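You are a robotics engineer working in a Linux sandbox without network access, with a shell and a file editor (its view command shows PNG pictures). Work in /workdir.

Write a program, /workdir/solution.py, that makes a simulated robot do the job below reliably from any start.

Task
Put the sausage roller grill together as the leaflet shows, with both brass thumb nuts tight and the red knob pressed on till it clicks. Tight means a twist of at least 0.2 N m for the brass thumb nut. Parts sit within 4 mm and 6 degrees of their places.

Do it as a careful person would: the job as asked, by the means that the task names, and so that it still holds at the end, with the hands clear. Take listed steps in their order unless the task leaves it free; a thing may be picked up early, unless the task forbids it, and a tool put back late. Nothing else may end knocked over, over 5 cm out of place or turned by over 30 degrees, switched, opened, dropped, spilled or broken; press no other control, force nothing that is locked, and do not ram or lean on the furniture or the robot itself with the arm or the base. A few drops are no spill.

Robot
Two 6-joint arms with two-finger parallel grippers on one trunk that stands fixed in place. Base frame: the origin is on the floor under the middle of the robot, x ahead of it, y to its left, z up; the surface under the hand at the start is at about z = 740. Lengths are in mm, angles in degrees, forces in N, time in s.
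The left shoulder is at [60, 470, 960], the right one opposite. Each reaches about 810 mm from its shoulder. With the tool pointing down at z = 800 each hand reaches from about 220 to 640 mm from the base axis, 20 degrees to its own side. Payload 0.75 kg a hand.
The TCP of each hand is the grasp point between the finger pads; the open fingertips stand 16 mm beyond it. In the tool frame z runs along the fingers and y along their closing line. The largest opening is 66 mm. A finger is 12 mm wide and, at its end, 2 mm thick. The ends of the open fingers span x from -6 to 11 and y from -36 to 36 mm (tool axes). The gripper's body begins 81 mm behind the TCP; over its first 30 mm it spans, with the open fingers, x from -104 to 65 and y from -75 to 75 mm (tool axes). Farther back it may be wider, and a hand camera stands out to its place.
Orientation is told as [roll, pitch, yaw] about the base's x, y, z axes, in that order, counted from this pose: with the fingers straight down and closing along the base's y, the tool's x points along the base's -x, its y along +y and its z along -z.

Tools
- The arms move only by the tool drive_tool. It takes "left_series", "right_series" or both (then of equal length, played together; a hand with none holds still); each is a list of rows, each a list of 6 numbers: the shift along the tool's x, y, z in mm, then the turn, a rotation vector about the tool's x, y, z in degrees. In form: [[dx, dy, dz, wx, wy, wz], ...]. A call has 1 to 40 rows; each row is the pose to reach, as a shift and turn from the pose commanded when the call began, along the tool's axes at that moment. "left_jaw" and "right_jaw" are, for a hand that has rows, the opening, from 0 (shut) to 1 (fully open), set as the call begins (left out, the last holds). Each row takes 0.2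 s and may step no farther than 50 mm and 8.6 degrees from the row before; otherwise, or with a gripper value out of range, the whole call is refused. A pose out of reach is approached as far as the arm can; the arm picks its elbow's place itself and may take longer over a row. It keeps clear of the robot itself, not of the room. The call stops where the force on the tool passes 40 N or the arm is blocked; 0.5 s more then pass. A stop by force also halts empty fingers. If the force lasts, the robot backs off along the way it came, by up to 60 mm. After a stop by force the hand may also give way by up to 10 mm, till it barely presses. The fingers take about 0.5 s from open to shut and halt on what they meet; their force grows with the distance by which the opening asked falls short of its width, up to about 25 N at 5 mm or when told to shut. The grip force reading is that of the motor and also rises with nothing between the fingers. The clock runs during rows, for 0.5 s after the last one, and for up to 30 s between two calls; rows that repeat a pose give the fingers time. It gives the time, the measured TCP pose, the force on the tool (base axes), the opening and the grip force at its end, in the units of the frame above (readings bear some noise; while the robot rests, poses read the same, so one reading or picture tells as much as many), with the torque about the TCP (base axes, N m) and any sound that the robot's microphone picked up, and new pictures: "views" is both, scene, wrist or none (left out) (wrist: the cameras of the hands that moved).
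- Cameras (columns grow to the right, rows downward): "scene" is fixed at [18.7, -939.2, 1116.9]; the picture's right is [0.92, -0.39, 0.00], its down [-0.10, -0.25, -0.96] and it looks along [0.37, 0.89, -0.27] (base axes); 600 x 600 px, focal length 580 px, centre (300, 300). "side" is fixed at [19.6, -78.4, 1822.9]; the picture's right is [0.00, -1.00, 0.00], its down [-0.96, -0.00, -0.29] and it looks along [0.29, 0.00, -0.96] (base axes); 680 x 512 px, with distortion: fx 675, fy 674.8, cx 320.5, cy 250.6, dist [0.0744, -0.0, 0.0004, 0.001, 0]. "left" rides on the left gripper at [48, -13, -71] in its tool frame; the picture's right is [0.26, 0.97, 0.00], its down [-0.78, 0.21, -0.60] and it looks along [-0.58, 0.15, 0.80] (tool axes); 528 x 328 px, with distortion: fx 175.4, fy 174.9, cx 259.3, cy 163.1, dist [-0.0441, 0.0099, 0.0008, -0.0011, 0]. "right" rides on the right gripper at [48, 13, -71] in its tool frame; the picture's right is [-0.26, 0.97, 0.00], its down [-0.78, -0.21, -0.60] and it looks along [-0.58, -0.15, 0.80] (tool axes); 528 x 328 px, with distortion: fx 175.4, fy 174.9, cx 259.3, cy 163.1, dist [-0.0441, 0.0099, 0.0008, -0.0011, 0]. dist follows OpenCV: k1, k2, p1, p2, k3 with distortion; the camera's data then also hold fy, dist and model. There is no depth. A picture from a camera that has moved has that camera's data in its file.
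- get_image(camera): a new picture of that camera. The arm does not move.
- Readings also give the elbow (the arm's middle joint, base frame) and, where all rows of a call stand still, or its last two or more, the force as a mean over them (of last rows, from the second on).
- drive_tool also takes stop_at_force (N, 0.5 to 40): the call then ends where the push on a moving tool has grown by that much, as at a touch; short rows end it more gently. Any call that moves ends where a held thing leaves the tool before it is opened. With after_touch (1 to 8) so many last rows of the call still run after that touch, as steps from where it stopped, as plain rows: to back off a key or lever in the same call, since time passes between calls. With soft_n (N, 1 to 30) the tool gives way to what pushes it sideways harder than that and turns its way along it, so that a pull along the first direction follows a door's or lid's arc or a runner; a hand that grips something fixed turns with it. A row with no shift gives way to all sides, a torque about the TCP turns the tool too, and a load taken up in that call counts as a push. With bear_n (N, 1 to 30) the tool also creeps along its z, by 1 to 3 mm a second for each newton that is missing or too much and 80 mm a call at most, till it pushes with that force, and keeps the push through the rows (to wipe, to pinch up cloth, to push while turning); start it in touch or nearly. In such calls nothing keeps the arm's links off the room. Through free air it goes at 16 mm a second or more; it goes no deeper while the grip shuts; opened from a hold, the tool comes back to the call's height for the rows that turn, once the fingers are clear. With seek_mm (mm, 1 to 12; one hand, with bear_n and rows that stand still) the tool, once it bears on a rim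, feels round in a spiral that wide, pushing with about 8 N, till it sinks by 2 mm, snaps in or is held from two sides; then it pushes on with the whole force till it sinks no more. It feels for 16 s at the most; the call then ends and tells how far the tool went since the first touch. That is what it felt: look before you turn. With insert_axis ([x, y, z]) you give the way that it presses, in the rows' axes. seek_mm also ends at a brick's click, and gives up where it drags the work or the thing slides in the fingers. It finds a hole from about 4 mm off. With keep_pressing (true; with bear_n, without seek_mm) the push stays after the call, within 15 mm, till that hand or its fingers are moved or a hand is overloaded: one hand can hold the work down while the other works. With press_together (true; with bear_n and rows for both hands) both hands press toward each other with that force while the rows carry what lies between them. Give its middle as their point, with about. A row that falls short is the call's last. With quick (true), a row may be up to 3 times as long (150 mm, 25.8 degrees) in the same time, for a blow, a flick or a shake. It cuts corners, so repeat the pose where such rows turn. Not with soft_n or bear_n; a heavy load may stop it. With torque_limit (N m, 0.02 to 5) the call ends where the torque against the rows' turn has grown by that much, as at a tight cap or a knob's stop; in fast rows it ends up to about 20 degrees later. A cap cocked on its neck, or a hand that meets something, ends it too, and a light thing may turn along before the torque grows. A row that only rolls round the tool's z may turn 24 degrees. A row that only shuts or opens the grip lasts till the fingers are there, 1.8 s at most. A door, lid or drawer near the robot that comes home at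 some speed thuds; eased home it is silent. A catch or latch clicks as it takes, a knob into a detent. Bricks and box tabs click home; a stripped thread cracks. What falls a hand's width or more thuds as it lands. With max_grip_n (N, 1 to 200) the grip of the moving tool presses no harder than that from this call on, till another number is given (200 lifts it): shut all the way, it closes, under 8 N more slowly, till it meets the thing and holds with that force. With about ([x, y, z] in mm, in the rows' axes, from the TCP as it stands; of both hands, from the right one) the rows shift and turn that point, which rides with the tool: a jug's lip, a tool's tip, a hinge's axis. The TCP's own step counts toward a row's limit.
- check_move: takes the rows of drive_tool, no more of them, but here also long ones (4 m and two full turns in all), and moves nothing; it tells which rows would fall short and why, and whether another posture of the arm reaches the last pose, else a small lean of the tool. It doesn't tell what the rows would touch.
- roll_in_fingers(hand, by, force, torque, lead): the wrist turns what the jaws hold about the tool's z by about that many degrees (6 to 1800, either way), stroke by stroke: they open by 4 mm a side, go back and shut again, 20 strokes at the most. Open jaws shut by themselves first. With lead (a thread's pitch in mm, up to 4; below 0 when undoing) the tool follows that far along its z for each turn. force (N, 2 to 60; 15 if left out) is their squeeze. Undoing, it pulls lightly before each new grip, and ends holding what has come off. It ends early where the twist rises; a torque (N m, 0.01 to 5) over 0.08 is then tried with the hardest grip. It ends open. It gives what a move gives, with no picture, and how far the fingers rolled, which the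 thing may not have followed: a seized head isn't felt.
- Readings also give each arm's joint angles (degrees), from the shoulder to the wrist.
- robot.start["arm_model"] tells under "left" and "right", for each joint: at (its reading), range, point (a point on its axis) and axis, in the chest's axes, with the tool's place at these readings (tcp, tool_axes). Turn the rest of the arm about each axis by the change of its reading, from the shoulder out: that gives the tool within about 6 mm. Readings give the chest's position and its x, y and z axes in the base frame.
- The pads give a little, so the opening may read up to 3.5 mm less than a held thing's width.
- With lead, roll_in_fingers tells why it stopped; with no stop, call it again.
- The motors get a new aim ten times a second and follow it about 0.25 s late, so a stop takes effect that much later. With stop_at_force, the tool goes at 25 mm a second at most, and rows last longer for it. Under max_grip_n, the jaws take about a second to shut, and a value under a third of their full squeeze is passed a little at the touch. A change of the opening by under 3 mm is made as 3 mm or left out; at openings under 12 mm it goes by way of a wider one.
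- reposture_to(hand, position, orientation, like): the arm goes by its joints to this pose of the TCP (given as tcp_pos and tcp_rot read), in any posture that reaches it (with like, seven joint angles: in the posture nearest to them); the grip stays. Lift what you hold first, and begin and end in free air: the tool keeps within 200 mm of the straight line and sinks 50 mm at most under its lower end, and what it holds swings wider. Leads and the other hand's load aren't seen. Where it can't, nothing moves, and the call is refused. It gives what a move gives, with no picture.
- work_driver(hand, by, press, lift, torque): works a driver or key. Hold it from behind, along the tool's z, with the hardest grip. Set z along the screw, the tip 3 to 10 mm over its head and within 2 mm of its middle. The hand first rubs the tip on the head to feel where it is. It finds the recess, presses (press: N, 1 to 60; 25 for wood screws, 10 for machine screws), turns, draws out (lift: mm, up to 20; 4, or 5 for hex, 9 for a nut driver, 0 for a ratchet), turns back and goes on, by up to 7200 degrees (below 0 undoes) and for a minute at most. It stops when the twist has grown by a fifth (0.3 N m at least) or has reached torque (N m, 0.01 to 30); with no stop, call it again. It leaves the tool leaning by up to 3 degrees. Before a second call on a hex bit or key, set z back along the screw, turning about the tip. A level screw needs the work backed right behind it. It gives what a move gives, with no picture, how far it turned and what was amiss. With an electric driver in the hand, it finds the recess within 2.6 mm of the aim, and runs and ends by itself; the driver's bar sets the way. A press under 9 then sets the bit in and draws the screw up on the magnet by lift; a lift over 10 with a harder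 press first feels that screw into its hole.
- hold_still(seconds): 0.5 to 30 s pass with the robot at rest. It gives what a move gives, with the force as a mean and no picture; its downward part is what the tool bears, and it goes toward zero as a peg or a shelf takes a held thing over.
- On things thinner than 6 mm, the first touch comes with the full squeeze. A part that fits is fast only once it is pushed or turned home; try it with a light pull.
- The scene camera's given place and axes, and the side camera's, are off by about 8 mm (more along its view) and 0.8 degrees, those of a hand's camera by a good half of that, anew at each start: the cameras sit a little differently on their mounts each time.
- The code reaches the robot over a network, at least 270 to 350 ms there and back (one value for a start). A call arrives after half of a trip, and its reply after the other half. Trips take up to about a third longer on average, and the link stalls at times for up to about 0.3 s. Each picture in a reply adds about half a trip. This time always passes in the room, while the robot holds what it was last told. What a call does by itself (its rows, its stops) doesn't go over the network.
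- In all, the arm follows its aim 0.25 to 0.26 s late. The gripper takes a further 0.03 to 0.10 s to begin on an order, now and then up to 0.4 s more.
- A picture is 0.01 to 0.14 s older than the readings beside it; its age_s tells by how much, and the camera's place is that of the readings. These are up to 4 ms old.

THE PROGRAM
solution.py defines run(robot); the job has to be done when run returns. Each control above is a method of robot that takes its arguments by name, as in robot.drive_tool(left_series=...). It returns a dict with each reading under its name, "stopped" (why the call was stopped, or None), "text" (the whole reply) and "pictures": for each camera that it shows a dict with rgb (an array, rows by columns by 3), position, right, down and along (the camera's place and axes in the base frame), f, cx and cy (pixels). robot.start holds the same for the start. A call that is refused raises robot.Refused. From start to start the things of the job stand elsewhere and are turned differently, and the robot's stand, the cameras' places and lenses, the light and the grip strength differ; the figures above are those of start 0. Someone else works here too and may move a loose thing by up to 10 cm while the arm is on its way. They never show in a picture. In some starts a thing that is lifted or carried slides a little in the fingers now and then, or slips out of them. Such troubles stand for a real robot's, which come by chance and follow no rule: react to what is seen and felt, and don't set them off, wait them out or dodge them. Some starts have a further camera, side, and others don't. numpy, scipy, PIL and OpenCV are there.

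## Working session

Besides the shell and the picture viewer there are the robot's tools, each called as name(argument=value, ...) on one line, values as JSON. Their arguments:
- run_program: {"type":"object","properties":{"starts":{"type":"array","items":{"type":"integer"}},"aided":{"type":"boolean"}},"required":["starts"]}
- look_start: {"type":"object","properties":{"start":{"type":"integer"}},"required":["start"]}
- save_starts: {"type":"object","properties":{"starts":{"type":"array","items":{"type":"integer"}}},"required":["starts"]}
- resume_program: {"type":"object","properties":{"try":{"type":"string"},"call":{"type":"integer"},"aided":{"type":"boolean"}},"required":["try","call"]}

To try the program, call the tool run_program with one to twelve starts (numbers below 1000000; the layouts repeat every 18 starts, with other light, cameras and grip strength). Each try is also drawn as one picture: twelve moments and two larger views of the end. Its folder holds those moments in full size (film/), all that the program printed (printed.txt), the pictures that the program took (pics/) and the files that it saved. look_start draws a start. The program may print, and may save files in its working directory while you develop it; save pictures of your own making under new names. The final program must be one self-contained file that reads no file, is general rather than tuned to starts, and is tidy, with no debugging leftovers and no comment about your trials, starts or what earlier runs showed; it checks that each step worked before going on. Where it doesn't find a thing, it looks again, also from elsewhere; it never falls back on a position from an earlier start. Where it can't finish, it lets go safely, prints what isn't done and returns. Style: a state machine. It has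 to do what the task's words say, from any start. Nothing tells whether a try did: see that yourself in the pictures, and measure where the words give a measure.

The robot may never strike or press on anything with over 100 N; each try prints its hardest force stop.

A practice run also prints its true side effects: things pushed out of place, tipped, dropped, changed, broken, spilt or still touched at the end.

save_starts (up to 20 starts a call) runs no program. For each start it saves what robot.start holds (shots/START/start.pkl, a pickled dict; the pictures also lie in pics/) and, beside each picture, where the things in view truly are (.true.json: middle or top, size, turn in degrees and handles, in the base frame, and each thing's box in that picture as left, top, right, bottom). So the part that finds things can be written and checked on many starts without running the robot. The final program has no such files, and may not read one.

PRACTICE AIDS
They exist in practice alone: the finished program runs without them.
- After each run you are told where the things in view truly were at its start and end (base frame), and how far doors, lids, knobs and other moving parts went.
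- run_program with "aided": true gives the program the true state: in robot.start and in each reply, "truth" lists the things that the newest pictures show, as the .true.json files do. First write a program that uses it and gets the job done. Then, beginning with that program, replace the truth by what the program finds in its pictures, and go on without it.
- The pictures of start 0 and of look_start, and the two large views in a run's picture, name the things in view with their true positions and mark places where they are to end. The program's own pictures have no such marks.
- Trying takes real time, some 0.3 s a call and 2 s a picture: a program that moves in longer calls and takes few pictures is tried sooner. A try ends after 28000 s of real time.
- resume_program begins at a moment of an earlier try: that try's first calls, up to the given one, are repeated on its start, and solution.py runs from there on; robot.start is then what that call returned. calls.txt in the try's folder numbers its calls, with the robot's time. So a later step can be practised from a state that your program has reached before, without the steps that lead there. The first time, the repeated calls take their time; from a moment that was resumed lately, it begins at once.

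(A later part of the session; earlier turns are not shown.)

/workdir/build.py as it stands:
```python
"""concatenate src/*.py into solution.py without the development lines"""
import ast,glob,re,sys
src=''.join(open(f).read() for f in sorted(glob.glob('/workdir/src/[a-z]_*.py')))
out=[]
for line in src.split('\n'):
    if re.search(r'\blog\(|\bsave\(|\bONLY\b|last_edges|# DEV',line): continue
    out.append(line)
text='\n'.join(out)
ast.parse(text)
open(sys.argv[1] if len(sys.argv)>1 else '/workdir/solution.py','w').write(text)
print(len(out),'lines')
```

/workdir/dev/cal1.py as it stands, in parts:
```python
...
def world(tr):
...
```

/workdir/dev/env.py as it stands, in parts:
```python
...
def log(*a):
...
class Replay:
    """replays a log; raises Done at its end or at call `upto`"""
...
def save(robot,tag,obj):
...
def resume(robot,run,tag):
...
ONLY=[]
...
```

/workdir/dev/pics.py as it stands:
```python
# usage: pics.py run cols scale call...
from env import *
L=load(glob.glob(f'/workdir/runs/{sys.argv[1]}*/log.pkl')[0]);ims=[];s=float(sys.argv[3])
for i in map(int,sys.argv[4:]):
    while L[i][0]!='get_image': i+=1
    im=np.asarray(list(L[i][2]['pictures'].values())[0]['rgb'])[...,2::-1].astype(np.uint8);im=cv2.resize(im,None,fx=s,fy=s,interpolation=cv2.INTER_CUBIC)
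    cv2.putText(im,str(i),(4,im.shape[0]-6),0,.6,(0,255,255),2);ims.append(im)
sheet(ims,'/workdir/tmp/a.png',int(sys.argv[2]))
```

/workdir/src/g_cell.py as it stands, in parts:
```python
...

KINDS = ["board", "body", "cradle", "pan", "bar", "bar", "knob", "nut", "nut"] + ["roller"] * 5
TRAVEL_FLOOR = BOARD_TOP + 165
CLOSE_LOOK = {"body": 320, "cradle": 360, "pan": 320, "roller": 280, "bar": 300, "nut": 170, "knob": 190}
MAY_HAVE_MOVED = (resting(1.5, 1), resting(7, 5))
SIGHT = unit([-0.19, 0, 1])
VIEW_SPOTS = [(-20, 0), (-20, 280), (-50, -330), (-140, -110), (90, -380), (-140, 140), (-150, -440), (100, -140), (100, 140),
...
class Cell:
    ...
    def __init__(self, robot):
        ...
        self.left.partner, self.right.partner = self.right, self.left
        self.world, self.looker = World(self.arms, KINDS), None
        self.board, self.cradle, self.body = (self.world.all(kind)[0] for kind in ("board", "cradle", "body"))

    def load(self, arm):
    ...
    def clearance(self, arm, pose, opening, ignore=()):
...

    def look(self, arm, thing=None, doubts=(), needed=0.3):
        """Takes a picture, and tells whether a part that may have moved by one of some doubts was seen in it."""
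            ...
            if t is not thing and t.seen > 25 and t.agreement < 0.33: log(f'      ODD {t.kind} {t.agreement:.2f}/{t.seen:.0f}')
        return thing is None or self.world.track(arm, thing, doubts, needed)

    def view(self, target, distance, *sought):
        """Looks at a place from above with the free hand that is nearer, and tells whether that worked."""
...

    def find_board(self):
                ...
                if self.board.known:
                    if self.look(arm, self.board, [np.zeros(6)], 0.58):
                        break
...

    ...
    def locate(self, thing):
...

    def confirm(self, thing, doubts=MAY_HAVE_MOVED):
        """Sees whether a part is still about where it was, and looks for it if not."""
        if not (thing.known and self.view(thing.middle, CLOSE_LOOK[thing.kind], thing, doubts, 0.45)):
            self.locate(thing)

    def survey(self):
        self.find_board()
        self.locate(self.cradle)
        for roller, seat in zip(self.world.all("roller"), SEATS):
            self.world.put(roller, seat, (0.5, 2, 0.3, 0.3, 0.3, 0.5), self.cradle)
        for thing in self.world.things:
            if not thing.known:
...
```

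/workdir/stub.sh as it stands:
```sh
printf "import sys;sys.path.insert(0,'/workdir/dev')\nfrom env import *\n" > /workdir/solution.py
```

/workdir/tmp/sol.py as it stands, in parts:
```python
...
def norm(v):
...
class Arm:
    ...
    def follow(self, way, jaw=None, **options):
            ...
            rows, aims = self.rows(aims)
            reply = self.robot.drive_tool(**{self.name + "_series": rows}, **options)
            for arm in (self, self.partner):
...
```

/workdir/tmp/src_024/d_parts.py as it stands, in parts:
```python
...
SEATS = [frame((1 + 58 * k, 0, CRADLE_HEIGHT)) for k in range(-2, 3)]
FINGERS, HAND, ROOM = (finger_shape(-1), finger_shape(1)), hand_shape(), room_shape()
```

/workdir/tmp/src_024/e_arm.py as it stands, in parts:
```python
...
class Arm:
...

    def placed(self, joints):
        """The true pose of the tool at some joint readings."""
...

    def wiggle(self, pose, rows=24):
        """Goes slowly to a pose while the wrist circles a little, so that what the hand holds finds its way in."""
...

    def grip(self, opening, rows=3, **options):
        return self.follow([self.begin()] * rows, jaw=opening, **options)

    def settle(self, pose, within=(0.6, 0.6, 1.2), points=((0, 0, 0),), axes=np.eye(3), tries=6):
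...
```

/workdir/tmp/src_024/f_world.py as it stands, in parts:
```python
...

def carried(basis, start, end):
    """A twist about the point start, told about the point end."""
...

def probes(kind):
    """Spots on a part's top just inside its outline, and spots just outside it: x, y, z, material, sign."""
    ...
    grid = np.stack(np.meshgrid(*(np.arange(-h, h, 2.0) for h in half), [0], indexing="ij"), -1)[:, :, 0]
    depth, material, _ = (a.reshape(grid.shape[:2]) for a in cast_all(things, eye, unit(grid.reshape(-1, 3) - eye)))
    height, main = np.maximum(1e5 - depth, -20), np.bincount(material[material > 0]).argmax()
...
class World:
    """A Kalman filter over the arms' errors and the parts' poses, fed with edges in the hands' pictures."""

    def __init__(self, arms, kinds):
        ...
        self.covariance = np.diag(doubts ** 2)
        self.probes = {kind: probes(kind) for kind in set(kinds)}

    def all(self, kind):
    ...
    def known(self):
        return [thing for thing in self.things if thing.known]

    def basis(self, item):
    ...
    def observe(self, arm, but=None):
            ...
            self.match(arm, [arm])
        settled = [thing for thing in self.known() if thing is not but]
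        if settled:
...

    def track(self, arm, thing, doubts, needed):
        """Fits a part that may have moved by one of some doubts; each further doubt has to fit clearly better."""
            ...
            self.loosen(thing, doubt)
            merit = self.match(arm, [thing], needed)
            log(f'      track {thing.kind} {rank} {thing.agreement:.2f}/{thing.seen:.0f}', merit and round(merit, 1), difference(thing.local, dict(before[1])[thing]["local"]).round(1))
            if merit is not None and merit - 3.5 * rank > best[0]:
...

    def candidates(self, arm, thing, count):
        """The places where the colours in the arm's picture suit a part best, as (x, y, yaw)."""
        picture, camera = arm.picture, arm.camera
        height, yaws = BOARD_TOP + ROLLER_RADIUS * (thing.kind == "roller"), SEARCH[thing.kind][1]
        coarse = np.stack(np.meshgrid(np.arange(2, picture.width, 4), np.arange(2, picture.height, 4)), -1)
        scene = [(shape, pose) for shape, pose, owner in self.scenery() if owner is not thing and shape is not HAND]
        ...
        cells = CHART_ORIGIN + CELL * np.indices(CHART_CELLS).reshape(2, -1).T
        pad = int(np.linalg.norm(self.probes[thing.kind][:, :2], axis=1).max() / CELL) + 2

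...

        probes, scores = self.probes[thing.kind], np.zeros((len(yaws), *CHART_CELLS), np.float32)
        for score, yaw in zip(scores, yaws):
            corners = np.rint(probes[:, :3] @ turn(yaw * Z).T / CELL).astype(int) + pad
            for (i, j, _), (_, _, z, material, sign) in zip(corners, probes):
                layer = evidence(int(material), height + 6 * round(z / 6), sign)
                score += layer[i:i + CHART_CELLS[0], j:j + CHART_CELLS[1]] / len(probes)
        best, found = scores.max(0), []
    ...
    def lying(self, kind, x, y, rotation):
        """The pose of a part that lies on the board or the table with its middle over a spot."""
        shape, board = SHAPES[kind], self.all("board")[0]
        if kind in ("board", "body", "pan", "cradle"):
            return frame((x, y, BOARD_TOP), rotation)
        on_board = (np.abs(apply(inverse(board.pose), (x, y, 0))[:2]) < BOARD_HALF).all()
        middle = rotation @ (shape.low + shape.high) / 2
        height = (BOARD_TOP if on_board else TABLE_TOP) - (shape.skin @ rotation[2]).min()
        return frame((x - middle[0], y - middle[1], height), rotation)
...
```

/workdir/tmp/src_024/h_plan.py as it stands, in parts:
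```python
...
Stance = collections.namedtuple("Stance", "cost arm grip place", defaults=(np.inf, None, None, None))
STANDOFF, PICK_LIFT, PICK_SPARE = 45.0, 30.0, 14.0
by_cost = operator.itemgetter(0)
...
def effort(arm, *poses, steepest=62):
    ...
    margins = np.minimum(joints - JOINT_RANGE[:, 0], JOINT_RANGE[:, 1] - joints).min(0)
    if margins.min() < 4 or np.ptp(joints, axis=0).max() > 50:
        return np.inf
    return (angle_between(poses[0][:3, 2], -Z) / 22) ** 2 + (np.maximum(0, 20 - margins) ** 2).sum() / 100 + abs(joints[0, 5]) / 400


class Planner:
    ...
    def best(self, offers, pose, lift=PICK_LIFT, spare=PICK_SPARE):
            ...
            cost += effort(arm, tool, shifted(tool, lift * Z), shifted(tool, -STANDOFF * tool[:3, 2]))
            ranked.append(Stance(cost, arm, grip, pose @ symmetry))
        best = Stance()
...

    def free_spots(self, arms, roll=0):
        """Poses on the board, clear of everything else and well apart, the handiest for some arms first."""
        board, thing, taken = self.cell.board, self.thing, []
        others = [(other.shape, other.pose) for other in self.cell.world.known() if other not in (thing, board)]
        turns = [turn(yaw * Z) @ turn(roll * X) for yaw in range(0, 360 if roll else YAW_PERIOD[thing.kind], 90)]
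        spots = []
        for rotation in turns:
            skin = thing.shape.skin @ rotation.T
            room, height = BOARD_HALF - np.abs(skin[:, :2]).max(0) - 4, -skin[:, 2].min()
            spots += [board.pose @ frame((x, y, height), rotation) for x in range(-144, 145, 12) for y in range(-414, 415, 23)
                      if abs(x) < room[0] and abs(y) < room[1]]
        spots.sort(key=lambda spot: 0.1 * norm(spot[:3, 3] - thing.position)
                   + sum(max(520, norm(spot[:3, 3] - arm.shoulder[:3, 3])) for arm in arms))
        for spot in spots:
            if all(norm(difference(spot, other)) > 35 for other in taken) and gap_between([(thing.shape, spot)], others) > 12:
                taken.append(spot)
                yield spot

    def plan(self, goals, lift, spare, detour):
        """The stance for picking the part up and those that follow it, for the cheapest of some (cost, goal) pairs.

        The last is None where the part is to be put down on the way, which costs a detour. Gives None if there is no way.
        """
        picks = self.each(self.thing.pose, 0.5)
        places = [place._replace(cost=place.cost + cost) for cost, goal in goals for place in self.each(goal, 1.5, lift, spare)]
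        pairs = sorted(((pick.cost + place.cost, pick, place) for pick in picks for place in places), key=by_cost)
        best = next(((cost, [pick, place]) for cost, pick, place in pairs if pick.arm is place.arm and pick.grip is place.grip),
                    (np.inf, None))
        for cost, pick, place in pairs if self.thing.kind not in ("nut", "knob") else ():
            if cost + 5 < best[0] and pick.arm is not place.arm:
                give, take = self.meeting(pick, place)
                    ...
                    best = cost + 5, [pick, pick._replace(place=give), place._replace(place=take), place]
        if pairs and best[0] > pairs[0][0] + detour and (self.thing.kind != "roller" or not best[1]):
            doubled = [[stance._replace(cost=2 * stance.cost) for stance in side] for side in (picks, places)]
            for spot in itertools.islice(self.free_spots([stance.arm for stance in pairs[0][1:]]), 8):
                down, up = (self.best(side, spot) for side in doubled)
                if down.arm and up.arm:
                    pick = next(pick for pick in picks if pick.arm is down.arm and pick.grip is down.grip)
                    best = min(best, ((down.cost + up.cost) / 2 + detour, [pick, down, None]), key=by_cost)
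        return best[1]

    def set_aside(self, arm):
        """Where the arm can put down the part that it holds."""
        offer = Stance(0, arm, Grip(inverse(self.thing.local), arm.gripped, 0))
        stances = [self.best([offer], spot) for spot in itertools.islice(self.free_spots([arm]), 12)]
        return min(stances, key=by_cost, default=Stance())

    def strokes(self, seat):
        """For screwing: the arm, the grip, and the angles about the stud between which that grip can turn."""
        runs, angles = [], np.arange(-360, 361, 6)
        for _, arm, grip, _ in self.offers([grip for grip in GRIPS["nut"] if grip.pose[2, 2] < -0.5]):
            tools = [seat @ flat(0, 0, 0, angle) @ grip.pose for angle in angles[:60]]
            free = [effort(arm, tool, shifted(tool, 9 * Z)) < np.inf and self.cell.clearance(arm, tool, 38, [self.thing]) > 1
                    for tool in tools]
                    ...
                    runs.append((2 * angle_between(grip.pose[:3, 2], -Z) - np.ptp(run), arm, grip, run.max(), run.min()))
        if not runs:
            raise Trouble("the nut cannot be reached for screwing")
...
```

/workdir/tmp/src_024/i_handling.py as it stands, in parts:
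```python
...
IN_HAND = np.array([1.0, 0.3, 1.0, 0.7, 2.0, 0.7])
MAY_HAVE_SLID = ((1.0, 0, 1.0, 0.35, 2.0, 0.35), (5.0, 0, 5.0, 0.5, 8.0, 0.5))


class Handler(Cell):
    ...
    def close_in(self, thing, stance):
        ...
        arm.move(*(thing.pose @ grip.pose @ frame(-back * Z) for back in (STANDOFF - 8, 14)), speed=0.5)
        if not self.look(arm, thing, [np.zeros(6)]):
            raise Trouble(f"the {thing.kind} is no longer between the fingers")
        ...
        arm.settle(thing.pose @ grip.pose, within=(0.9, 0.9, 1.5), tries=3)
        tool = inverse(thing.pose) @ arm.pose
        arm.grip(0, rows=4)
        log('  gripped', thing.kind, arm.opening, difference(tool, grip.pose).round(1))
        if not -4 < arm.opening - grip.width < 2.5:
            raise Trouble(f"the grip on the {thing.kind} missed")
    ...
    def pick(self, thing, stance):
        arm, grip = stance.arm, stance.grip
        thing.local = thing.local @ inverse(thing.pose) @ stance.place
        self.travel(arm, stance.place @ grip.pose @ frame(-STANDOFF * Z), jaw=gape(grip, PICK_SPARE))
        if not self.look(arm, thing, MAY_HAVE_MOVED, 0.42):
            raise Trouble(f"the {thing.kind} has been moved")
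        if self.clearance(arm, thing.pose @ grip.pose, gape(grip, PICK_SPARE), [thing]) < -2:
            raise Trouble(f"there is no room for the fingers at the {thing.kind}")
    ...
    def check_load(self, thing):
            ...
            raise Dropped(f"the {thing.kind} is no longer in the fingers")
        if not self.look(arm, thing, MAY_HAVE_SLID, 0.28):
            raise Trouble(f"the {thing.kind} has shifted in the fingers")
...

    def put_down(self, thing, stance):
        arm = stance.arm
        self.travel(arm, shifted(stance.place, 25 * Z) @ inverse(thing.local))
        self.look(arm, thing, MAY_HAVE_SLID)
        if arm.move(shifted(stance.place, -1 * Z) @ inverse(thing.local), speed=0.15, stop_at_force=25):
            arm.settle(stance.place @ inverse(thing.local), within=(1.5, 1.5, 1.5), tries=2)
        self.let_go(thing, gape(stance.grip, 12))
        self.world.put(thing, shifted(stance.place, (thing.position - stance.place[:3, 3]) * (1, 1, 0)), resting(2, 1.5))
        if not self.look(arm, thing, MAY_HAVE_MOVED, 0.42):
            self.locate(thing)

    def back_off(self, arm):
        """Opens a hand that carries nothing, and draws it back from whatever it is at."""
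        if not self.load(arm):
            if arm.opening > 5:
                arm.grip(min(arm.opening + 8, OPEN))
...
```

```bash
cd /workdir; export OMP_NUM_THREADS=1 OPENBLAS_NUM_THREADS=1; sed -n 405,426p runs/024_start29/log.txt | cut -c1-150; n=$(grep -o "trouble[0-9]*" runs/024_start29/log.txt | tail -1 | tr -dc 0-9); python dev/calls.py 024_start29 $((n-24)) $n | cut -c1-170;  python dev/pics.py 024_start29 3 0.8 $((n-22)) $((n-14)) $((n-6))
```

```text
  stroke h 3.0 0.69 w 25.6 to -156 [ 1.1 -1.1  0.7] [-11.7 -12.3   0.5] [ 0.19 -0.25  0.09] -0.0
      track nut 0 0.69/52 15.0 [-0.  -0.1  0.2  0.1 -0.   0. ]
  stroke h 2.7 0.69 w 25.4 to -156 [ 2.4 -2.6  0.2] [-10.  -11.6   0. ] [ 0.3  -0.18  0.05] -0.05
      track nut 0 0.63/51 11.5 [-0. -0. -0.  0. -0. -0.]
  stroke h 2.3 0.63 w 25.4 to -156 [ 4.1 -3.6  6.5] [-13.  -13.3   6.7] [0.03 0.02 0.08] 0.08
      ODD body 0.12/171
      ODD pan 0.12/48
      ODD bar 0.04/27
      ODD bar 0.06/80
      ODD roller 0.30/38
      track nut 0 0.01/59 None [0. 0. 0. 0. 0. 0.]
TROUBLE in fasten: the grip on the nut missed
checkpoint trouble475 call 475
== recover nut 1 911.2 call 475
      ODD pan 0.27/52
      ODD bar 0.12/59
      ODD bar 0.28/78
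      track body 0 0.22/87 None [0. 0. 0. 0. 0. 0.]
      track body 1 0.68/86 21.4 [  0.3 -10.5  -0.    0.    0.   -3.7]
      track nut 0 0.68/38 10.7 [-0.1 -0.3 -0.1  0.1 -0.  -0. ]
      track nut 1 0.70/38 10.9 [-0.1 -1.5 -2.7  0.1  0.1  0. ]
== fasten nut 1 923.0 call 482
451 r 4 row 0.0 0.0 0.0 0.0 0.0 0.0 | p 525.3 -115.4 891.4 | q 33.0 67.7 -69.7 12.6 91.7 -84.2 | F 0.7 2.1 -2.1 | w 25.6  
452 r 20 row -4.2 0.5 12.1 40.7 2.2 151.7 | p 525.1 -113.0 895.3 | q 43.2 68.0 -70.3 -16.9 92.1 81.8 | F -11.7 -12.3 0.5 | w 25.6 {'torque_limit': 0.15} 
453 r 3 row 0.0 0.0 0.0 0.0 0.0 0.0 | p 523.2 -111.0 895.2 | q 43.4 68.0 -70.3 -16.9 92.2 82.1 | F -3.4 -2.3 0.2 | w 37.6  
454 r 20 row -6.1 -2.7 7.0 -40.7 0.0 -152.2 | p 527.0 -117.1 891.0 | q 32.8 68.8 -71.7 12.5 93.1 -84.1 | F -14.2 -9.7 -2.4 | w 37.6  
455 pic right
456 r 2 row -5.0 0.9 1.7 -0.2 0.0 -0.5 | p 525.4 -113.6 891.5 | q 33.2 69.6 -73.4 12.5 94.1 -84.0 | F -14.1 -9.2 -1.6 | w 37.6  
457 r 2 row 2.1 -0.2 -13.6 1.6 -0.3 0.5 | p 527.7 -118.0 888.9 | q 32.7 69.4 -72.4 12.6 93.5 -84.2 | F 18.4 11.2 0.4 | w 37.6  
458 r 2 row -6.6 1.1 -0.2 -0.0 -0.0 -0.6 | p 523.9 -114.2 890.4 | q 33.2 67.7 -69.4 12.8 91.6 -84.4 | F 18.4 12.1 0.3 | w 37.6  
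459 r 4 row 0.0 0.0 0.0 0.0 0.0 0.0 | p 524.4 -113.9 890.6 | q 33.2 67.7 -69.5 12.7 91.5 -84.5 | F 11.3 7.7 0.1 | w 25.4  
460 r 21 row 0.5 -0.5 10.5 40.9 2.3 152.3 | p 526.6 -114.3 894.6 | q 43.0 68.3 -70.7 -17.1 92.3 81.8 | F -10.0 -11.6 0.0 | w 25.4 {'torque_limit': 0.15} 
461 r 3 row 0.0 0.0 0.0 0.0 0.0 0.0 | p 523.6 -111.1 894.5 | q 43.4 68.4 -70.8 -17.0 92.5 81.9 | F -4.4 -4.3 -0.6 | w 38.4  
462 r 20 row -5.9 -2.5 6.5 -40.9 -0.3 -152.0 | p 527.1 -117.5 890.3 | q 32.8 68.7 -71.4 12.4 92.9 -84.1 | F -14.5 -9.1 -1.9 | w 38.4  
463 pic right
464 r 2 row -5.5 0.8 1.4 -0.1 -0.0 -0.5 | p 525.2 -114.6 887.1 | q 33.1 68.8 -71.0 12.5 92.4 -84.4 | F -10.2 -6.4 -1.9 | w 38.4  
465 r 2 row 0.6 0.0 -17.3 1.3 -0.1 0.1 | p 525.2 -118.0 890.1 | q 32.8 68.3 -70.6 12.6 92.9 -84.6 | F 16.6 10.3 -0.9 | w 38.4  
466 r 2 row -5.2 -1.9 1.0 0.7 -0.2 0.4 | p 525.5 -111.3 896.9 | q 33.3 68.2 -71.7 12.7 92.6 -83.5 | F -2.2 -1.5 -2.1 | w 38.4  
467 r 4 row 0.0 0.0 0.0 0.0 0.0 0.0 | p 524.3 -111.8 897.1 | q 33.4 68.3 -71.9 12.6 93.2 -83.5 | F -10.4 -6.2 0.4 | w 25.6  
468 r 20 row 3.9 0.3 16.9 40.7 2.1 151.6 | p 528.4 -115.3 900.4 | q 43.0 66.5 -68.2 -17.4 90.4 81.7 | F -13.0 -13.3 6.7 | w 25.4 {'torque_limit': 0.15} 
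469 r 3 row 0.0 0.0 0.0 0.0 0.0 0.0 | p 528.1 -115.4 900.5 | q 43.0 66.6 -68.4 -17.4 90.6 81.8 | F -6.9 -5.5 -1.5 | w 38.4  
470 r 20 row 2.1 -2.2 10.8 -41.4 1.3 -151.8 | p 518.8 -103.9 886.5 | q 34.1 68.5 -70.2 13.4 91.4 -83.1 | F -12.9 -6.8 2.7 | w 38.4  
471 pic right
472 r 2 row 8.9 -2.1 -23.2 1.7 0.7 -0.4 | p 518.1 -105.8 887.2 | q 34.1 69.0 -71.3 13.0 92.8 -84.1 | F 2.7 8.0 -2.8 | w 38.7  
473 r 2 row 12.3 -0.3 -1.5 0.2 0.3 1.3 | p 517.8 -107.9 886.9 | q 34.0 68.4 -70.1 12.9 92.3 -84.4 | F 12.3 15.1 2.7 | w 38.9  
474 r 2 row 8.7 -5.1 -8.7 1.5 0.1 1.4 | p 518.9 -109.6 887.7 | q 33.8 68.4 -70.3 12.7 92.5 -83.5 | F 0.3 10.7 -3.8 | w 39.9  
475 r 4 row 0.0 0.0 0.0 0.0 0.0 0.0 | p 516.6 -103.7 888.9 | q 34.3 68.4 -70.5 13.1 92.1 -84.0 | F -1.7 9.3 -3.2 | w 0.0  
```

View /workdir/tmp/a.png

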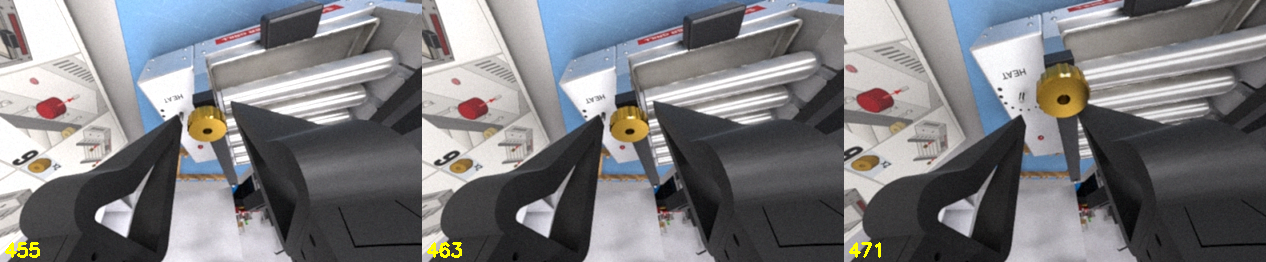

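```bash
cd /workdir
python - <<'EOF'
import re
def sub(f,a,b,n=1):
    p='/workdir/src/'+f;s=open(p).read();assert s.count(a)>=1,(f,a);assert n==0 or s.count(a)==n,(f,a,s.count(a));open(p,'w').write(s.replace(a,b))
open('/workdir/dev/ed.py','w').write('''def sub(f,a,b,n=1):
    p='/workdir/src/'+f;s=open(p).read();assert s.count(a)>=1,(f,a);assert n==0 or s.count(a)==n,(f,a,s.count(a));open(p,'w').write(s.replace(a,b))
def between(f,a,b,new):
    p='/workdir/src/'+f;s=open(p).read();assert s.count(a)==1,(f,a,s.count(a));i=s.index(a);j=s.index(b,i+len(a)) if b else len(s);open(p,'w').write(s[:i]+new+s[j:])
''')
import sys;sys.path.insert(0,'/workdir/dev')
from ed import *
f='f_world.py'
between(f,'def probes(kind):','    depth, material, _ =','''def probes(things, inset):
    """Spots on top of some (shape, pose) pairs just inside their outline, and just outside it: x, y, z, material, sign."""
    eye = 1e5 * Z
    half = np.max([np.abs(apply(pose, shape.points)[:, :2]).max(0) for shape, pose in things], axis=0) + inset + 12
    grid = np.stack(np.meshgrid(*(np.arange(-h, h, 2.0) for h in half), [0], indexing="ij"), -1)[:, :, 0]
''')
sub(f,"        self.probes = {kind: probes(kind) for kind in set(kinds)}\n","")
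sub(f,'''        return [thing for thing in self.things if thing.known]
''','''        return [thing for thing in self.things if thing.known and getattr(thing.holder, "known", True)]

    def family(self, thing):
        """A part, and those that it carries."""
        return [thing] + [other for other in self.things if other.holder is thing and other.known]
''')
sub(f,'''        settled = [thing for thing in self.known() if thing is not but]''','''        settled = [thing for thing in self.known() if not but or but not in (thing, thing.holder)]''')
between(f,'    def track(self, arm, thing, doubts, needed):','    def candidates','''    def track(self, arm, thing, doubts, needed, expected=None):
        """Fits a part that may have moved by one of some doubts; each further doubt has to fit clearly better.

        An expected (pose, doubt, holder) is preferred to them all.
        """
        before, best = self.snapshot(), (-np.inf, None)
        for rank, doubt in enumerate([None] * bool(expected) + list(doubts)):
            if doubt is None:
                self.put(thing, *expected)
            else:
                self.loosen(thing, doubt)
            merit = self.match(arm, self.family(thing), needed)
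            log(f'      track {thing.kind} {rank} {thing.agreement:.2f}/{thing.seen:.0f}', merit and round(merit, 1), difference(thing.local, dict(before[1])[thing]["local"]).round(1))
            handicap = 3.5 * rank - (0.1 * thing.seen if doubt is None else 0)
            if merit is not None and merit - handicap > best[0]:
                best = merit - handicap, self.snapshot()
            self.restore(before)
        self.restore(best[1] or before)
        return best[1] is not None

''')
sub(f,'''        height, yaws = BOARD_TOP + ROLLER_RADIUS * (thing.kind == "roller"), SEARCH[thing.kind][1]
''','''        height, (inset, yaws) = BOARD_TOP + ROLLER_RADIUS * (thing.kind == "roller"), SEARCH[thing.kind]
        yaws = np.add(yaws, yaw_of(thing.pose))
        outline = [(other.shape, other.local) for other in self.family(thing)[1:]]
        if thing.kind != "cradle" or len(outline) < 3:
            outline.append((thing.shape, np.eye(4)))
        spots = probes(outline, inset)
''')
sub(f,"self.probes[thing.kind][:, :2]","spots[:, :2]")
sub(f,"        probes, scores = self.probes[thing.kind], np.zeros(","        scores = np.zeros(")
sub(f,"np.rint(probes[:, :3]","np.rint(spots[:, :3]")
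sub(f,"zip(corners, probes)","zip(corners, spots)")
sub(f,"/ len(probes)","/ len(spots)")
sub(f,'''            merit = self.match(arm, [thing], needed)
            if merit is not None and merit > best[0] and''','''            merit = self.match(arm, self.family(thing), needed)
            if merit is not None and merit > best[0] and''')
f='g_cell.py'
sub(f,'''        self.locate(self.cradle)
        for roller, seat in zip(self.world.all("roller"), SEATS):
            self.world.put(roller, seat, (0.5, 2, 0.3, 0.3, 0.3, 0.5), self.cradle)
        for thing in self.world.things:''','''        for roller, seat in zip(self.world.all("roller"), SEATS):
            self.world.put(roller, seat, IN_CRADLE, self.cradle)
        for thing in self.world.things:''')
sub(f,'KINDS = ["board", "body", "cradle",','KINDS = ["board", "cradle", "body",')
sub(f,'SIGHT = ','IN_CRADLE = (0.5, 2, 0.3, 0.3, 0.3, 0.5)\nSIGHT = ')
sub(f,'''    def look(self, arm, thing=None, doubts=(), needed=0.3):''','''    def look(self, arm, thing=None, doubts=(), needed=0.3, expected=None):''')
sub(f,"self.world.track(arm, thing, doubts, needed)","self.world.track(arm, thing, doubts, needed, expected)")
EOF
cat dev/t13.py; cat > dev/t16.py <<'EOF'
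from rp import *
R=Replay('024_start45');A=resume(R,'024_start45','trouble443');W=A.world
for i in range(380,443):
    n,k,r=R.L[i]
    if n=='drive_tool':
        for a in A.arms: a.take(r)
    else:
        arm=getattr(A,k['camera']);arm.picture=Picture(r['pictures'][k['camera']]);s=W.snapshot();t0=time.time()
        A.body.known=False;W.observe(arm);c=W.candidates(arm,A.body,2);ok=W.find(arm,A.body)
        print(i,np.round(c[0],2),ok,A.body.position.round(1),round(yaw_of(A.body.pose),1),[f'{t.kind[:2]} {t.agreement:.2f}/{t.seen:.0f}' for t in W.family(A.body)][:4],round(time.time()-t0));W.restore(s)
        if i>405: break
EOF
export OMP_NUM_THREADS=1 OPENBLAS_NUM_THREADS=1; python dev/t16.py
```

```text
from env import *
import env
run=sys.argv[1]
R=Replay(run);C=Cell(R);W=C.world
of=World.find;ims=[]
def find(s,arm,thing):
    r=of(s,arm,thing)
    print(R.i,arm.name,thing.kind,r,thing.position.round(),round(yaw_of(thing.pose)),f'{thing.agreement:.2f}/{thing.seen:.0f}',[round(c[0],2) for c in s.candidates(arm,thing,3)] if not r else '')
    if r and thing.kind in sys.argv[2:]:
        E,_=s.edges(arm,[thing]);E.search(arm.picture,4);E.weight=E.weigh(np.zeros(len(E.points)),1.)[0];ims.append(draw(arm.picture,E,1.2))
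    return r
World.find=find
try: C.survey()
except Done as e: print('done',e)
if ims: sheet(ims,'../tmp/a.png',2)
381 [  0.17 604.   256.    -0.22] False [522.9 -18.2 752.6] -0.2 ['bo 0.00/0', 'pa 0.00/0', 'ba 0.00/0', 'ro 0.00/0'] 0
387 [  0.18 616.   228.    29.77] False [522.9 -18.2 752.7] -0.2 ['bo 0.00/0', 'pa 0.00/0', 'ba 0.00/0', 'ro 0.00/0'] 0
389 [  0.57 552.    -8.   -12.23] True [551.8  -8.8 752.1] -13.7 ['bo 0.51/216', 'pa 0.74/42', 'ba 0.62/86', 'ro 0.73/12'] 5
391 [  0.63 552.    -8.   -12.23] True [552.   -8.9 752.1] -13.7 ['bo 0.51/214', 'pa 0.76/41', 'ba 0.63/89', 'ro 0.75/14'] 5
393 [  0.62 552.    -8.   -12.23] True [552.5  -8.6 752.1] -13.6 ['bo 0.53/183', 'pa 0.74/34', 'ba 0.62/76', 'ro 0.61/7'] 3
395 [  0.46 616.   -20.    -6.23] True [583.7 -16.6 752. ] -14.3 ['bo 0.40/211', 'pa 0.13/10', 'ba 0.69/76', 'ro 0.63/14'] 8
397 [  0.32 516.     8.   -24.23] True [571.2  -9.5 751.9] -13.6 ['bo 0.37/119', 'pa 0.14/6', 'ba 0.83/74', 'ro 0.66/20'] 5
399 [  0.43 544.    -8.   -12.23] True [550.5  -8.4 752. ] -13.4 ['bo 0.41/146', 'pa 0.00/0', 'ba 0.63/57', 'ro 0.69/4'] 7
402 [  0.33 608.    88.   -36.23] False [522.9 -18.2 752.6] -0.2 ['bo 0.00/0', 'pa 0.00/0', 'ba 0.00/0', 'ro 0.00/0'] 3
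404 [  0.39 572.    48.    -0.23] True [553.1  -4.1 752. ] -13.4 ['bo 0.42/107', 'pa 0.63/43', 'ba 0.77/38', 'ro 0.57/14'] 7
406 [  0.41 544.    -4.    -6.23] True [551.2  -9.3 752. ] -13.8 ['bo 0.62/126', 'pa 0.76/16', 'ba 0.66/36', 'ro 0.80/3'] 4
```

```bash
cd /workdir; cat runs/02[2-4]*/log.txt | grep "steer\|aside" | awk '{print $NF}' | python -c "
import sys,numpy as np
d=np.array([[float(x) for x in l.split('/')] for l in sys.stdin])
for lo,hi in((0,10),(10,25),(25,45),(45,80),(80,400)):
    a=d[(d[:,1]>=lo)&(d[:,1]<hi),0];print(lo,hi,len(a),np.percentile(a,[0,5,25,50,75]).round(2) if len(a) else '')
"; grep -h ODD runs/024_start{18,29,46}/log.txt | awk '{print $2}' | sort | uniq -c; grep -n "ODD\|TROUBLE\|== fetch" runs/024_start45/log.txt | head -50 | cut -c1-70 | paste - - -
```

```text
0 10 7 [0.   0.   0.   0.35 0.5 ]
10 25 6 [0.43 0.43 0.45 0.52 0.52]
25 45 10 [0.43 0.48 0.69 0.74 0.76]
45 80 40 [0.54 0.61 0.66 0.69 0.72]
80 400 28 [0.37 0.47 0.64 0.67 0.7 ]
      5 bar
      2 board
     22 body
      1 cradle
      4 pan
     23 roller
13:      ODD pan 0.29/30	21:== fetch the pan 67.0 call 35	67:TROUBLE in check: the pan is not home
83:== fetch roller 1 187.9 call 105	85:      ODD roller 0.13/39	88:      ODD roller 0.21/60
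91:      ODD roller 0.14/29	92:      ODD roller 0.27/73	116:TROUBLE in fit: roller 1 is not in its place
123:== fetch roller 1 254.4 call 145	129:TROUBLE in fetch: the grip on the roller missed	136:== fetch roller 1 288.4 call 162
165:== fetch roller 2 331.8 call 187	167:      ODD body 0.29/31	170:      ODD body 0.18/36
171:      ODD roller 0.04/35	195:== fetch roller 3 375.3 call 210	199:      ODD roller 0.06/38
202:      ODD roller 0.09/50	227:== fetch roller 4 426.6 call 232	229:      ODD roller 0.24/37
260:== fetch roller 5 480.6 call 265	266:      ODD cradle 0.02/105	270:      ODD body 0.33/98
273:TROUBLE in fit: the body has been moved	284:== fetch roller 5 529.0 call 290	290:      ODD board 0.22/51
312:== fetch bar 1 574.1 call 315	348:== fetch bar 2 632.1 call 349	365:      ODD body 0.14/89
366:      ODD bar 0.12/90	369:TROUBLE in fit: the body has been moved	374:      ODD cradle 0.08/120
377:      ODD bar 0.12/119	380:      ODD pan 0.03/55	381:      ODD bar 0.07/127
382:      ODD roller 0.19/36	383:      ODD roller 0.22/27	384:      ODD roller 0.13/34
385:      ODD pan 0.03/58	386:      ODD bar 0.09/106	387:      ODD roller 0.21/26
388:      ODD roller 0.11/32	389:      ODD pan 0.05/43	390:      ODD bar 0.15/68
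391:      ODD roller 0.13/38	392:      ODD roller 0.19/35	393:      ODD roller 0.15/40
394:      ODD pan 0.08/29	395:      ODD bar 0.09/84	
```

```bash
cd /workdir; export OMP_NUM_THREADS=1 OPENBLAS_NUM_THREADS=1; cat > dev/t16.py <<'EOF'
from env import *
for f in sorted(glob.glob('/workdir/runs/0*/log.pkl')):
    try: L=load(f)
    except Exception: continue
    F=collections.defaultdict(list)
    for n,k,r in L[1:]:
        for h in('left','right'):
            if n=='drive_tool' and k.get(h+'_jaw')==0 and r[h+'_gripper_width']>8: F[h].append((r[h+'_finger_force'],r[h+'_gripper_width']))
    if F: print(f.split('/')[3],{h[0]:np.median([a for a,b in v]).round(1) for h,v in F.items()})
EOF
python dev/t16.py | sed 's/np.float64//g' | paste - - ; grep -h "tighten\|strokes" runs/024_start18/log.txt runs/02[23]*/log.txt | cut -c1-120
```

```text
013_start6 {'r': (33.1)}	016_start16 {'r': (23.9), 'l': (24.0)}
018_start15 {'r': (32.9)}	019_start15 {'r': (33.0)}
020_start15 {'r': (33.0)}	022_start33 {'r': (33.0), 'l': (33.0)}
023_start19 {'r': (32.9), 'l': (33.0)}	023_start28 {'r': (30.8)}
023_start33 {'r': (32.9)}	024_start18 {'l': (23.8), 'r': (24.2)}
024_start29 {'r': (33.0), 'l': (32.8)}	024_start45 {'r': (33.0), 'l': (33.0)}
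024_start46 {'r': (32.4)}	
strokes left 0.0 216 -114
    tighten 143 [ 1.4  1.9 -2.9  0.5  0.1  1.9] [ 10.1 -10.4  -6.3] [0.06 0.22 0.09] 0.1 25.2
    tighten 139 [ 1.4  1.8 -2.8  0.2 -0.1  1.8] [ 10.5 -12.7  -4.9] [0.28 0.23 0.03] 0.05 25.2
    tighten 135 [ 1.3  1.8 -2.7  0.2 -0.   1.7] [  5.3  -5.1 -11.2] [-0.09  0.1   0.06] 0.06 25.2
    tighten -1 [-0.3 -0.6  0.4 -0.3 -0.1  2.6] [  9.5 -14.5  -1.6] [0.29 0.24 0.28] 0.3 25.6
    tighten -5 [-0.2 -0.1  0.6 -0.2 -0.2  2.5] [  6.6 -10.2  -6.3] [0.03 0.2  0.32] 0.33 26.0
    tighten -9 [ 0.   0.6  0.6 -0.3  0.1  2.4] [  9.7 -13.   -3.4] [0.23 0.21 0.25] 0.27 26.0
```

```bash
cd /workdir; python - <<'EOF'
import sys;sys.path.insert(0,'/workdir/dev')
from ed import *
# ---- world
f='f_world.py'
between(f,'    def track(self, arm, thing, doubts, needed, expected=None):','    def candidates','''    def track(self, arm, thing, doubt):
        """Fits a part that may have moved, and tells whether it was seen."""
        before, best = self.snapshot(), (-np.inf, None)
        for rank, step in enumerate(doubt.steps):
            self.loosen(thing, step)
            merit = self.match(arm, self.family(thing), doubt.needed)
            log(f'      track {thing.kind} {rank} {thing.agreement:.2f}/{thing.seen:.0f}', merit and round(merit, 1), difference(thing.local, dict(before[1])[thing]["local"]).round(1))
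            handicap = rank * (3.5 + doubt.bias * sum(member.seen for member in self.family(thing)))
            if merit is not None and merit - handicap > best[0]:
                best = merit - handicap, self.snapshot()
            self.restore(before)
        self.restore(best[1] or before)
        return best[1] is not None

''')
sub(f,'''def carried(basis''','''# How far a part may have moved, in steps; the share of its edges that has to fit; and what a further step has to add.
Doubt = collections.namedtuple("Doubt", "steps needed bias")
UNMOVED = Doubt([np.zeros(6)], 0.3, 0.0)
MAY_HAVE_MOVED = Doubt([resting(1.5, 1), resting(7, 5)], 0.42, 0.0)
LIKELY_UNMOVED = Doubt([resting(0.3, 0.1), resting(7, 5)], 0.33, 0.12)
MAY_HAVE_SLID = Doubt([(1.0, 0, 1.0, 0.35, 2.0, 0.35), (5.0, 0, 5.0, 0.5, 8.0, 0.5)], 0.28, 0.0)
LIKELY_SEATED = Doubt([(0.5, 0.5, 0.4, 0.2, 0.2, 0.3), (4, 4, 8, 4, 4, 3)], 0.42, 0.1)


def carried(basis''')
sub(f,'''        if kind in ("board", "body", "pan", "cradle"):
            return frame((x, y, BOARD_TOP), rotation)
''','''        if kind in ("board", "body", "pan", "cradle"):
            return frame((x, y, BOARD_TOP), rotation)
        if kind == "roller" and cradle.known and cradle.shape.gap_to_box(apply(inverse(cradle.pose), (x, y, BOARD_TOP))) < 2:
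            return frame((x, y, BOARD_TOP + CRADLE_HEIGHT), rotation)
''')
sub(f,'''        shape, board = SHAPES[kind], self.all("board")[0]
''','''        shape, (board,), (cradle,) = SHAPES[kind], self.all("board"), self.all("cradle")
''')
# ---- cell
f='g_cell.py'
sub(f,"MAY_HAVE_MOVED = (resting(1.5, 1), resting(7, 5))\n","")
between(f,'    def look(self','    def view(','''    def look(self, arm, thing=None, doubt=UNMOVED):
        """Takes a picture, and tells whether a part that may have moved was seen in it."""
        self.looker = arm
        arm.take_picture()
        self.world.observe(arm, thing)
        for t in self.world.known():  # DEV
            if thing not in (t, t.holder) and t.seen > 25 and t.agreement < 0.33: log(f'      ODD {t.kind} {t.agreement:.2f}/{t.seen:.0f}')
        return thing is None or self.world.track(arm, thing, doubt)

    def mind(self, thing):
        """Follows the body or the cradle where it no longer fits the newest picture."""
        if thing.seen > 40 and thing.agreement < 0.45 and not self.world.track(self.looker, thing, LIKELY_UNMOVED):
            raise Trouble(f"the {thing.kind} has been moved")

''')
sub(f,"self.look(arm, self.board, [np.zeros(6)], 0.58)","self.look(arm, self.board, UNMOVED._replace(needed=0.58))")
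sub(f,"def confirm(self, thing, doubts=MAY_HAVE_MOVED):","def confirm(self, thing, doubt=MAY_HAVE_MOVED):")
sub(f,"thing, doubts, 0.45)):","thing, doubt._replace(needed=0.45))):")
sub(f,'''        self.world, self.looker = World(self.arms, KINDS), None
''','''        self.world, self.looker, self.attempt, self.failures = World(self.arms, KINDS), None, None, []
''')
# ---- arm
f='e_arm.py'
between(f,'    def wiggle(','    def grip(','''    def wiggle(self, pose, width=1.0, rows=24):
        """Goes slowly to a pose while the wrist circles a little, so that what the hand holds finds its way in."""
        start, share, phase = self.begin(), np.arange(1, rows + 1) / rows, np.arange(rows) * 65 * RAD
        way = start + share[:, None] * (self.solve(pose) - start)
        way[:-1, 3:5] += width * (np.c_[np.cos(phase), np.sin(phase)] * (0.2 + 0.5 * share[:, None]))[:-1]
        self.follow(way)

    def bear(self, force, direction, rows):
        """Creeps along a direction till the tool pushes with a force."""
        self.follow([self.begin()] * rows, bear_n=force, insert_axis=(self.pose[:3, :3].T @ direction).tolist())

''')
sub(f,'''    def grip(self, opening, rows=3, **options):
        return self.follow([self.begin()] * rows, jaw=opening, **options)
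''','''    def grip(self, opening, rows=3):
        self.follow([self.begin()] * rows, jaw=opening)
''')
sub(f,'''    def placed(self, joints):''','''    def keeps_off_trunk(self, pose):
        """Whether the gripper's body stays clear of the beam between the arms and of this arm's foot."""
        corners = apply(pose, HAND_CORNERS) - self.shoulder[:3, 3]
        beam = (corners[:, 0] < 116) & (corners[:, 2] < -74)
        foot = (np.hypot(corners[:, 0], corners[:, 1]) < 128) & (corners[:, 2] < -45)
        return not (beam | foot).any()

    def placed(self, joints):''')
sub('d_parts.py',"hand_shape(), room_shape()\n","hand_shape(), room_shape()\nHAND_CORNERS = HAND.skin[ConvexHull(HAND.skin).vertices]\n")
# ---- plan
f='h_plan.py'
sub(f,'''    if margins.min() < 4 or np.ptp(joints, axis=0).max() > 50:
        return np.inf
    return (angle_between(poses[0][:3, 2], -Z) / 22) ** 2 + (np.maximum(0, 20 - margins) ** 2).sum() / 100 + abs(joints[0, 5]) / 400
''','''    if margins.min() < 4 or np.ptp(joints, axis=0).max() > 50 or not all(map(arm.keeps_off_trunk, poses)):
        return np.inf
    lean, stretch = angle_between(poses[0][:3, 2], -Z), max(0, -40 - joints[:2, 2].min())
    return (lean / 22) ** 2 + (stretch / 12) ** 2 + (np.maximum(0, 20 - margins) ** 2).sum() / 100 + abs(joints[0, 5]) / 400
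''')
sub(f,'''            ranked.append(Stance(''','''            cost += 2.5 * sum(other is arm and norm(difference(tool, failed)) < 16 for other, failed in self.cell.failures)
            ranked.append(Stance(''')
between(f,'    def free_spots(','    def plan(','''    def free_spots(self, arms, roll=0):
        """Poses on the board, clear of everything else and well apart, the handiest for some arms first."""
        board, thing, taken = self.cell.board, self.thing, []
        others = [(other.shape, other.pose) for other in self.cell.world.known() if other not in (thing, board)]
        turns = [turn(yaw * Z) @ turn(roll * X) for yaw in range(0, 360 if roll else YAW_PERIOD[thing.kind], 90)]
        spots = []
        for rotation in turns:
            skin = thing.shape.skin @ rotation.T
            room, height = BOARD_HALF - np.abs(skin[:, :2]).max(0) - 4, -skin[:, 2].min()
            spots += [board.pose @ frame((x, y, height), rotation) for x in range(-144, 145, 12) for y in range(-420, 421, 15)
                      if abs(x) < room[0] and abs(y) < room[1]]
        spots.sort(key=lambda spot: 0.1 * norm(spot[:3, 3] - thing.position)
                   + sum(max(60, abs(norm(spot[:3, 3] - arm.shoulder[:3, 3]) - 460)) for arm in arms))
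        for least, spot in itertools.product((12, 4), spots):
            if all(norm(difference(spot, other)) > 35 for other in taken) and gap_between([(thing.shape, spot)], others) > least:
                taken.append(spot)
                yield spot

    def way_station(self, picks, takers, spots):
        """The cheapest plan that puts the part down at one of some spots, where one of the takers can have it."""
        best = (np.inf, None)
        doubled = [[stance._replace(cost=2 * stance.cost) for stance in side] for side in (picks, takers)]
        for spot in spots:
            down, up = (self.best(side, spot) for side in doubled)
            if down.arm and up.arm:
                pick = next(pick for pick in picks if pick.arm is down.arm and pick.grip is down.grip)
                best = min(best, ((down.cost + up.cost) / 2, [pick, down, None]), key=by_cost)
        return best

''')
between(f,'''        if pairs and best[0] > pairs[0][0] + detour''','    def strokes(','''        if pairs and best[0] > pairs[0][0] + detour and (self.thing.kind != "roller" or not best[1]):
            arms = [stance.arm for stance in pairs[0][1:]]
            cost, plan = self.way_station(picks, places, itertools.islice(self.free_spots(arms), 8))
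            best = min(best, (cost + detour, plan), key=by_cost)
        if picks and not best[1] and self.thing.kind in ("nut", "knob"):
            steep = self.offers([grip for grip in GRIPS[self.thing.kind] if grip.pose[2, 2] < -0.6])
            upright = angle_between(self.thing.pose[:3, 2], Z) < 10
            for roll in (0,) if upright else (0, 90):
                if not best[1]:
                    best = self.way_station(picks, steep, itertools.islice(self.free_spots([picks[0].arm], roll), 16))
        return best[1]

    def set_aside(self, arm):
        """Where the arm can put down the part that it holds, which may have to swing between the pads as it lands."""
        pad = frame((PAD_MIDDLE, 0, FINGERTIP - 4))
        swings = [(angle, pad @ frame(rotation=turn(angle * Y)) @ inverse(pad)) for angle in range(-75, 76, 15)]
        offers = [Stance((angle / 12) ** 2, arm, Grip(inverse(swung @ self.thing.local), arm.gripped, 0)) for angle, swung in swings]
        stances = [self.best(offers, spot) for spot in itertools.islice(self.free_spots([arm]), 10)]
        return min(stances, key=by_cost, default=Stance())

''')
between(f,'''            free = [effort(arm, tool, shifted(tool, 9 * Z))''','''        if not runs:''','''            free = [effort(arm, tool, shifted(tool, 9 * Z)) < np.inf and arm.solve(shifted(tool, 6 * Z))[2] > -54
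                    and self.cell.clearance(arm, tool, NUT_GAPE, [self.thing]) > 1 for tool in tools]
            lean = angle_between(grip.pose[:3, 2], -Z)
            for fine, run in itertools.groupby(range(len(angles)), key=lambda index: free[index % 60]):
                run = angles[list(run)]
                half = min(np.ptp(run) / 2, 180 if lean < 1 else 54)
                if fine and half > 10:
                    runs.append((lean - 2 * half, arm, grip, run.mean() + half, run.mean() - half))
''')
sub(f,"STANDOFF, PICK_LIFT, PICK_SPARE = 45.0, 30.0, 14.0","STANDOFF, PICK_LIFT, PICK_SPARE, NUT_GAPE = 45.0, 30.0, 14.0, 42.0")
# ---- handling
f='i_handling.py'
sub(f,"MAY_HAVE_SLID = ((1.0, 0, 1.0, 0.35, 2.0, 0.35), (5.0, 0, 5.0, 0.5, 8.0, 0.5))\n","")
sub(f,"if not self.look(arm, thing, [np.zeros(6)]):","if not self.look(arm, thing):")
sub(f,'''        tool = inverse(thing.pose) @ arm.pose
''','''        tool = inverse(thing.pose) @ arm.pose
        if norm((tool - grip.pose)[:3, 3]) > 4:
            raise Trouble(f"the fingers did not get to the {thing.kind}")
''')
sub(f,'''        thing.local = thing.local @ inverse(thing.pose) @ stance.place
''','''        thing.local = thing.local @ inverse(thing.pose) @ stance.place
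        self.attempt = arm, stance.place @ grip.pose
''')
sub(f,'''        if not self.look(arm, thing, MAY_HAVE_MOVED, 0.42):
            raise Trouble(f"the {thing.kind} has been moved")
''','''        if not self.look(arm, thing, MAY_HAVE_MOVED):
            raise Trouble(f"the {thing.kind} has been moved")
''')
sub(f,"self.look(arm, thing, MAY_HAVE_SLID, 0.28)","self.look(arm, thing, MAY_HAVE_SLID)")
between(f,'    def put_down(','    def back_off','''    def put_down(self, thing, stance):
        arm, tool = stance.arm, stance.place @ stance.grip.pose
        lowest = apply(tool @ thing.local, thing.shape.skin)[:, 2].min()
        self.travel(arm, shifted(tool, (BOARD_TOP + 25 - lowest) * Z))
        if self.look(arm, thing, MAY_HAVE_SLID) and norm(difference(tool @ thing.local, stance.place)[3:]) < 8:
            tool = stance.place @ inverse(thing.local)
        if arm.move(shifted(tool, -1 * Z), speed=0.15, stop_at_force=25):
            arm.settle(tool, within=(1.5, 1.5, 1.5), tries=2)
        place = shifted(stance.place, (arm.pose - tool)[:3, 3] * (1, 1, 0))
        self.let_go(thing, gape(stance.grip, 12))
        self.world.put(thing, place, resting(2, 1.5))
        if not self.look(arm, thing, MAY_HAVE_MOVED):
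            self.locate(thing)

''')
EOF
```

```text
(no output)
```

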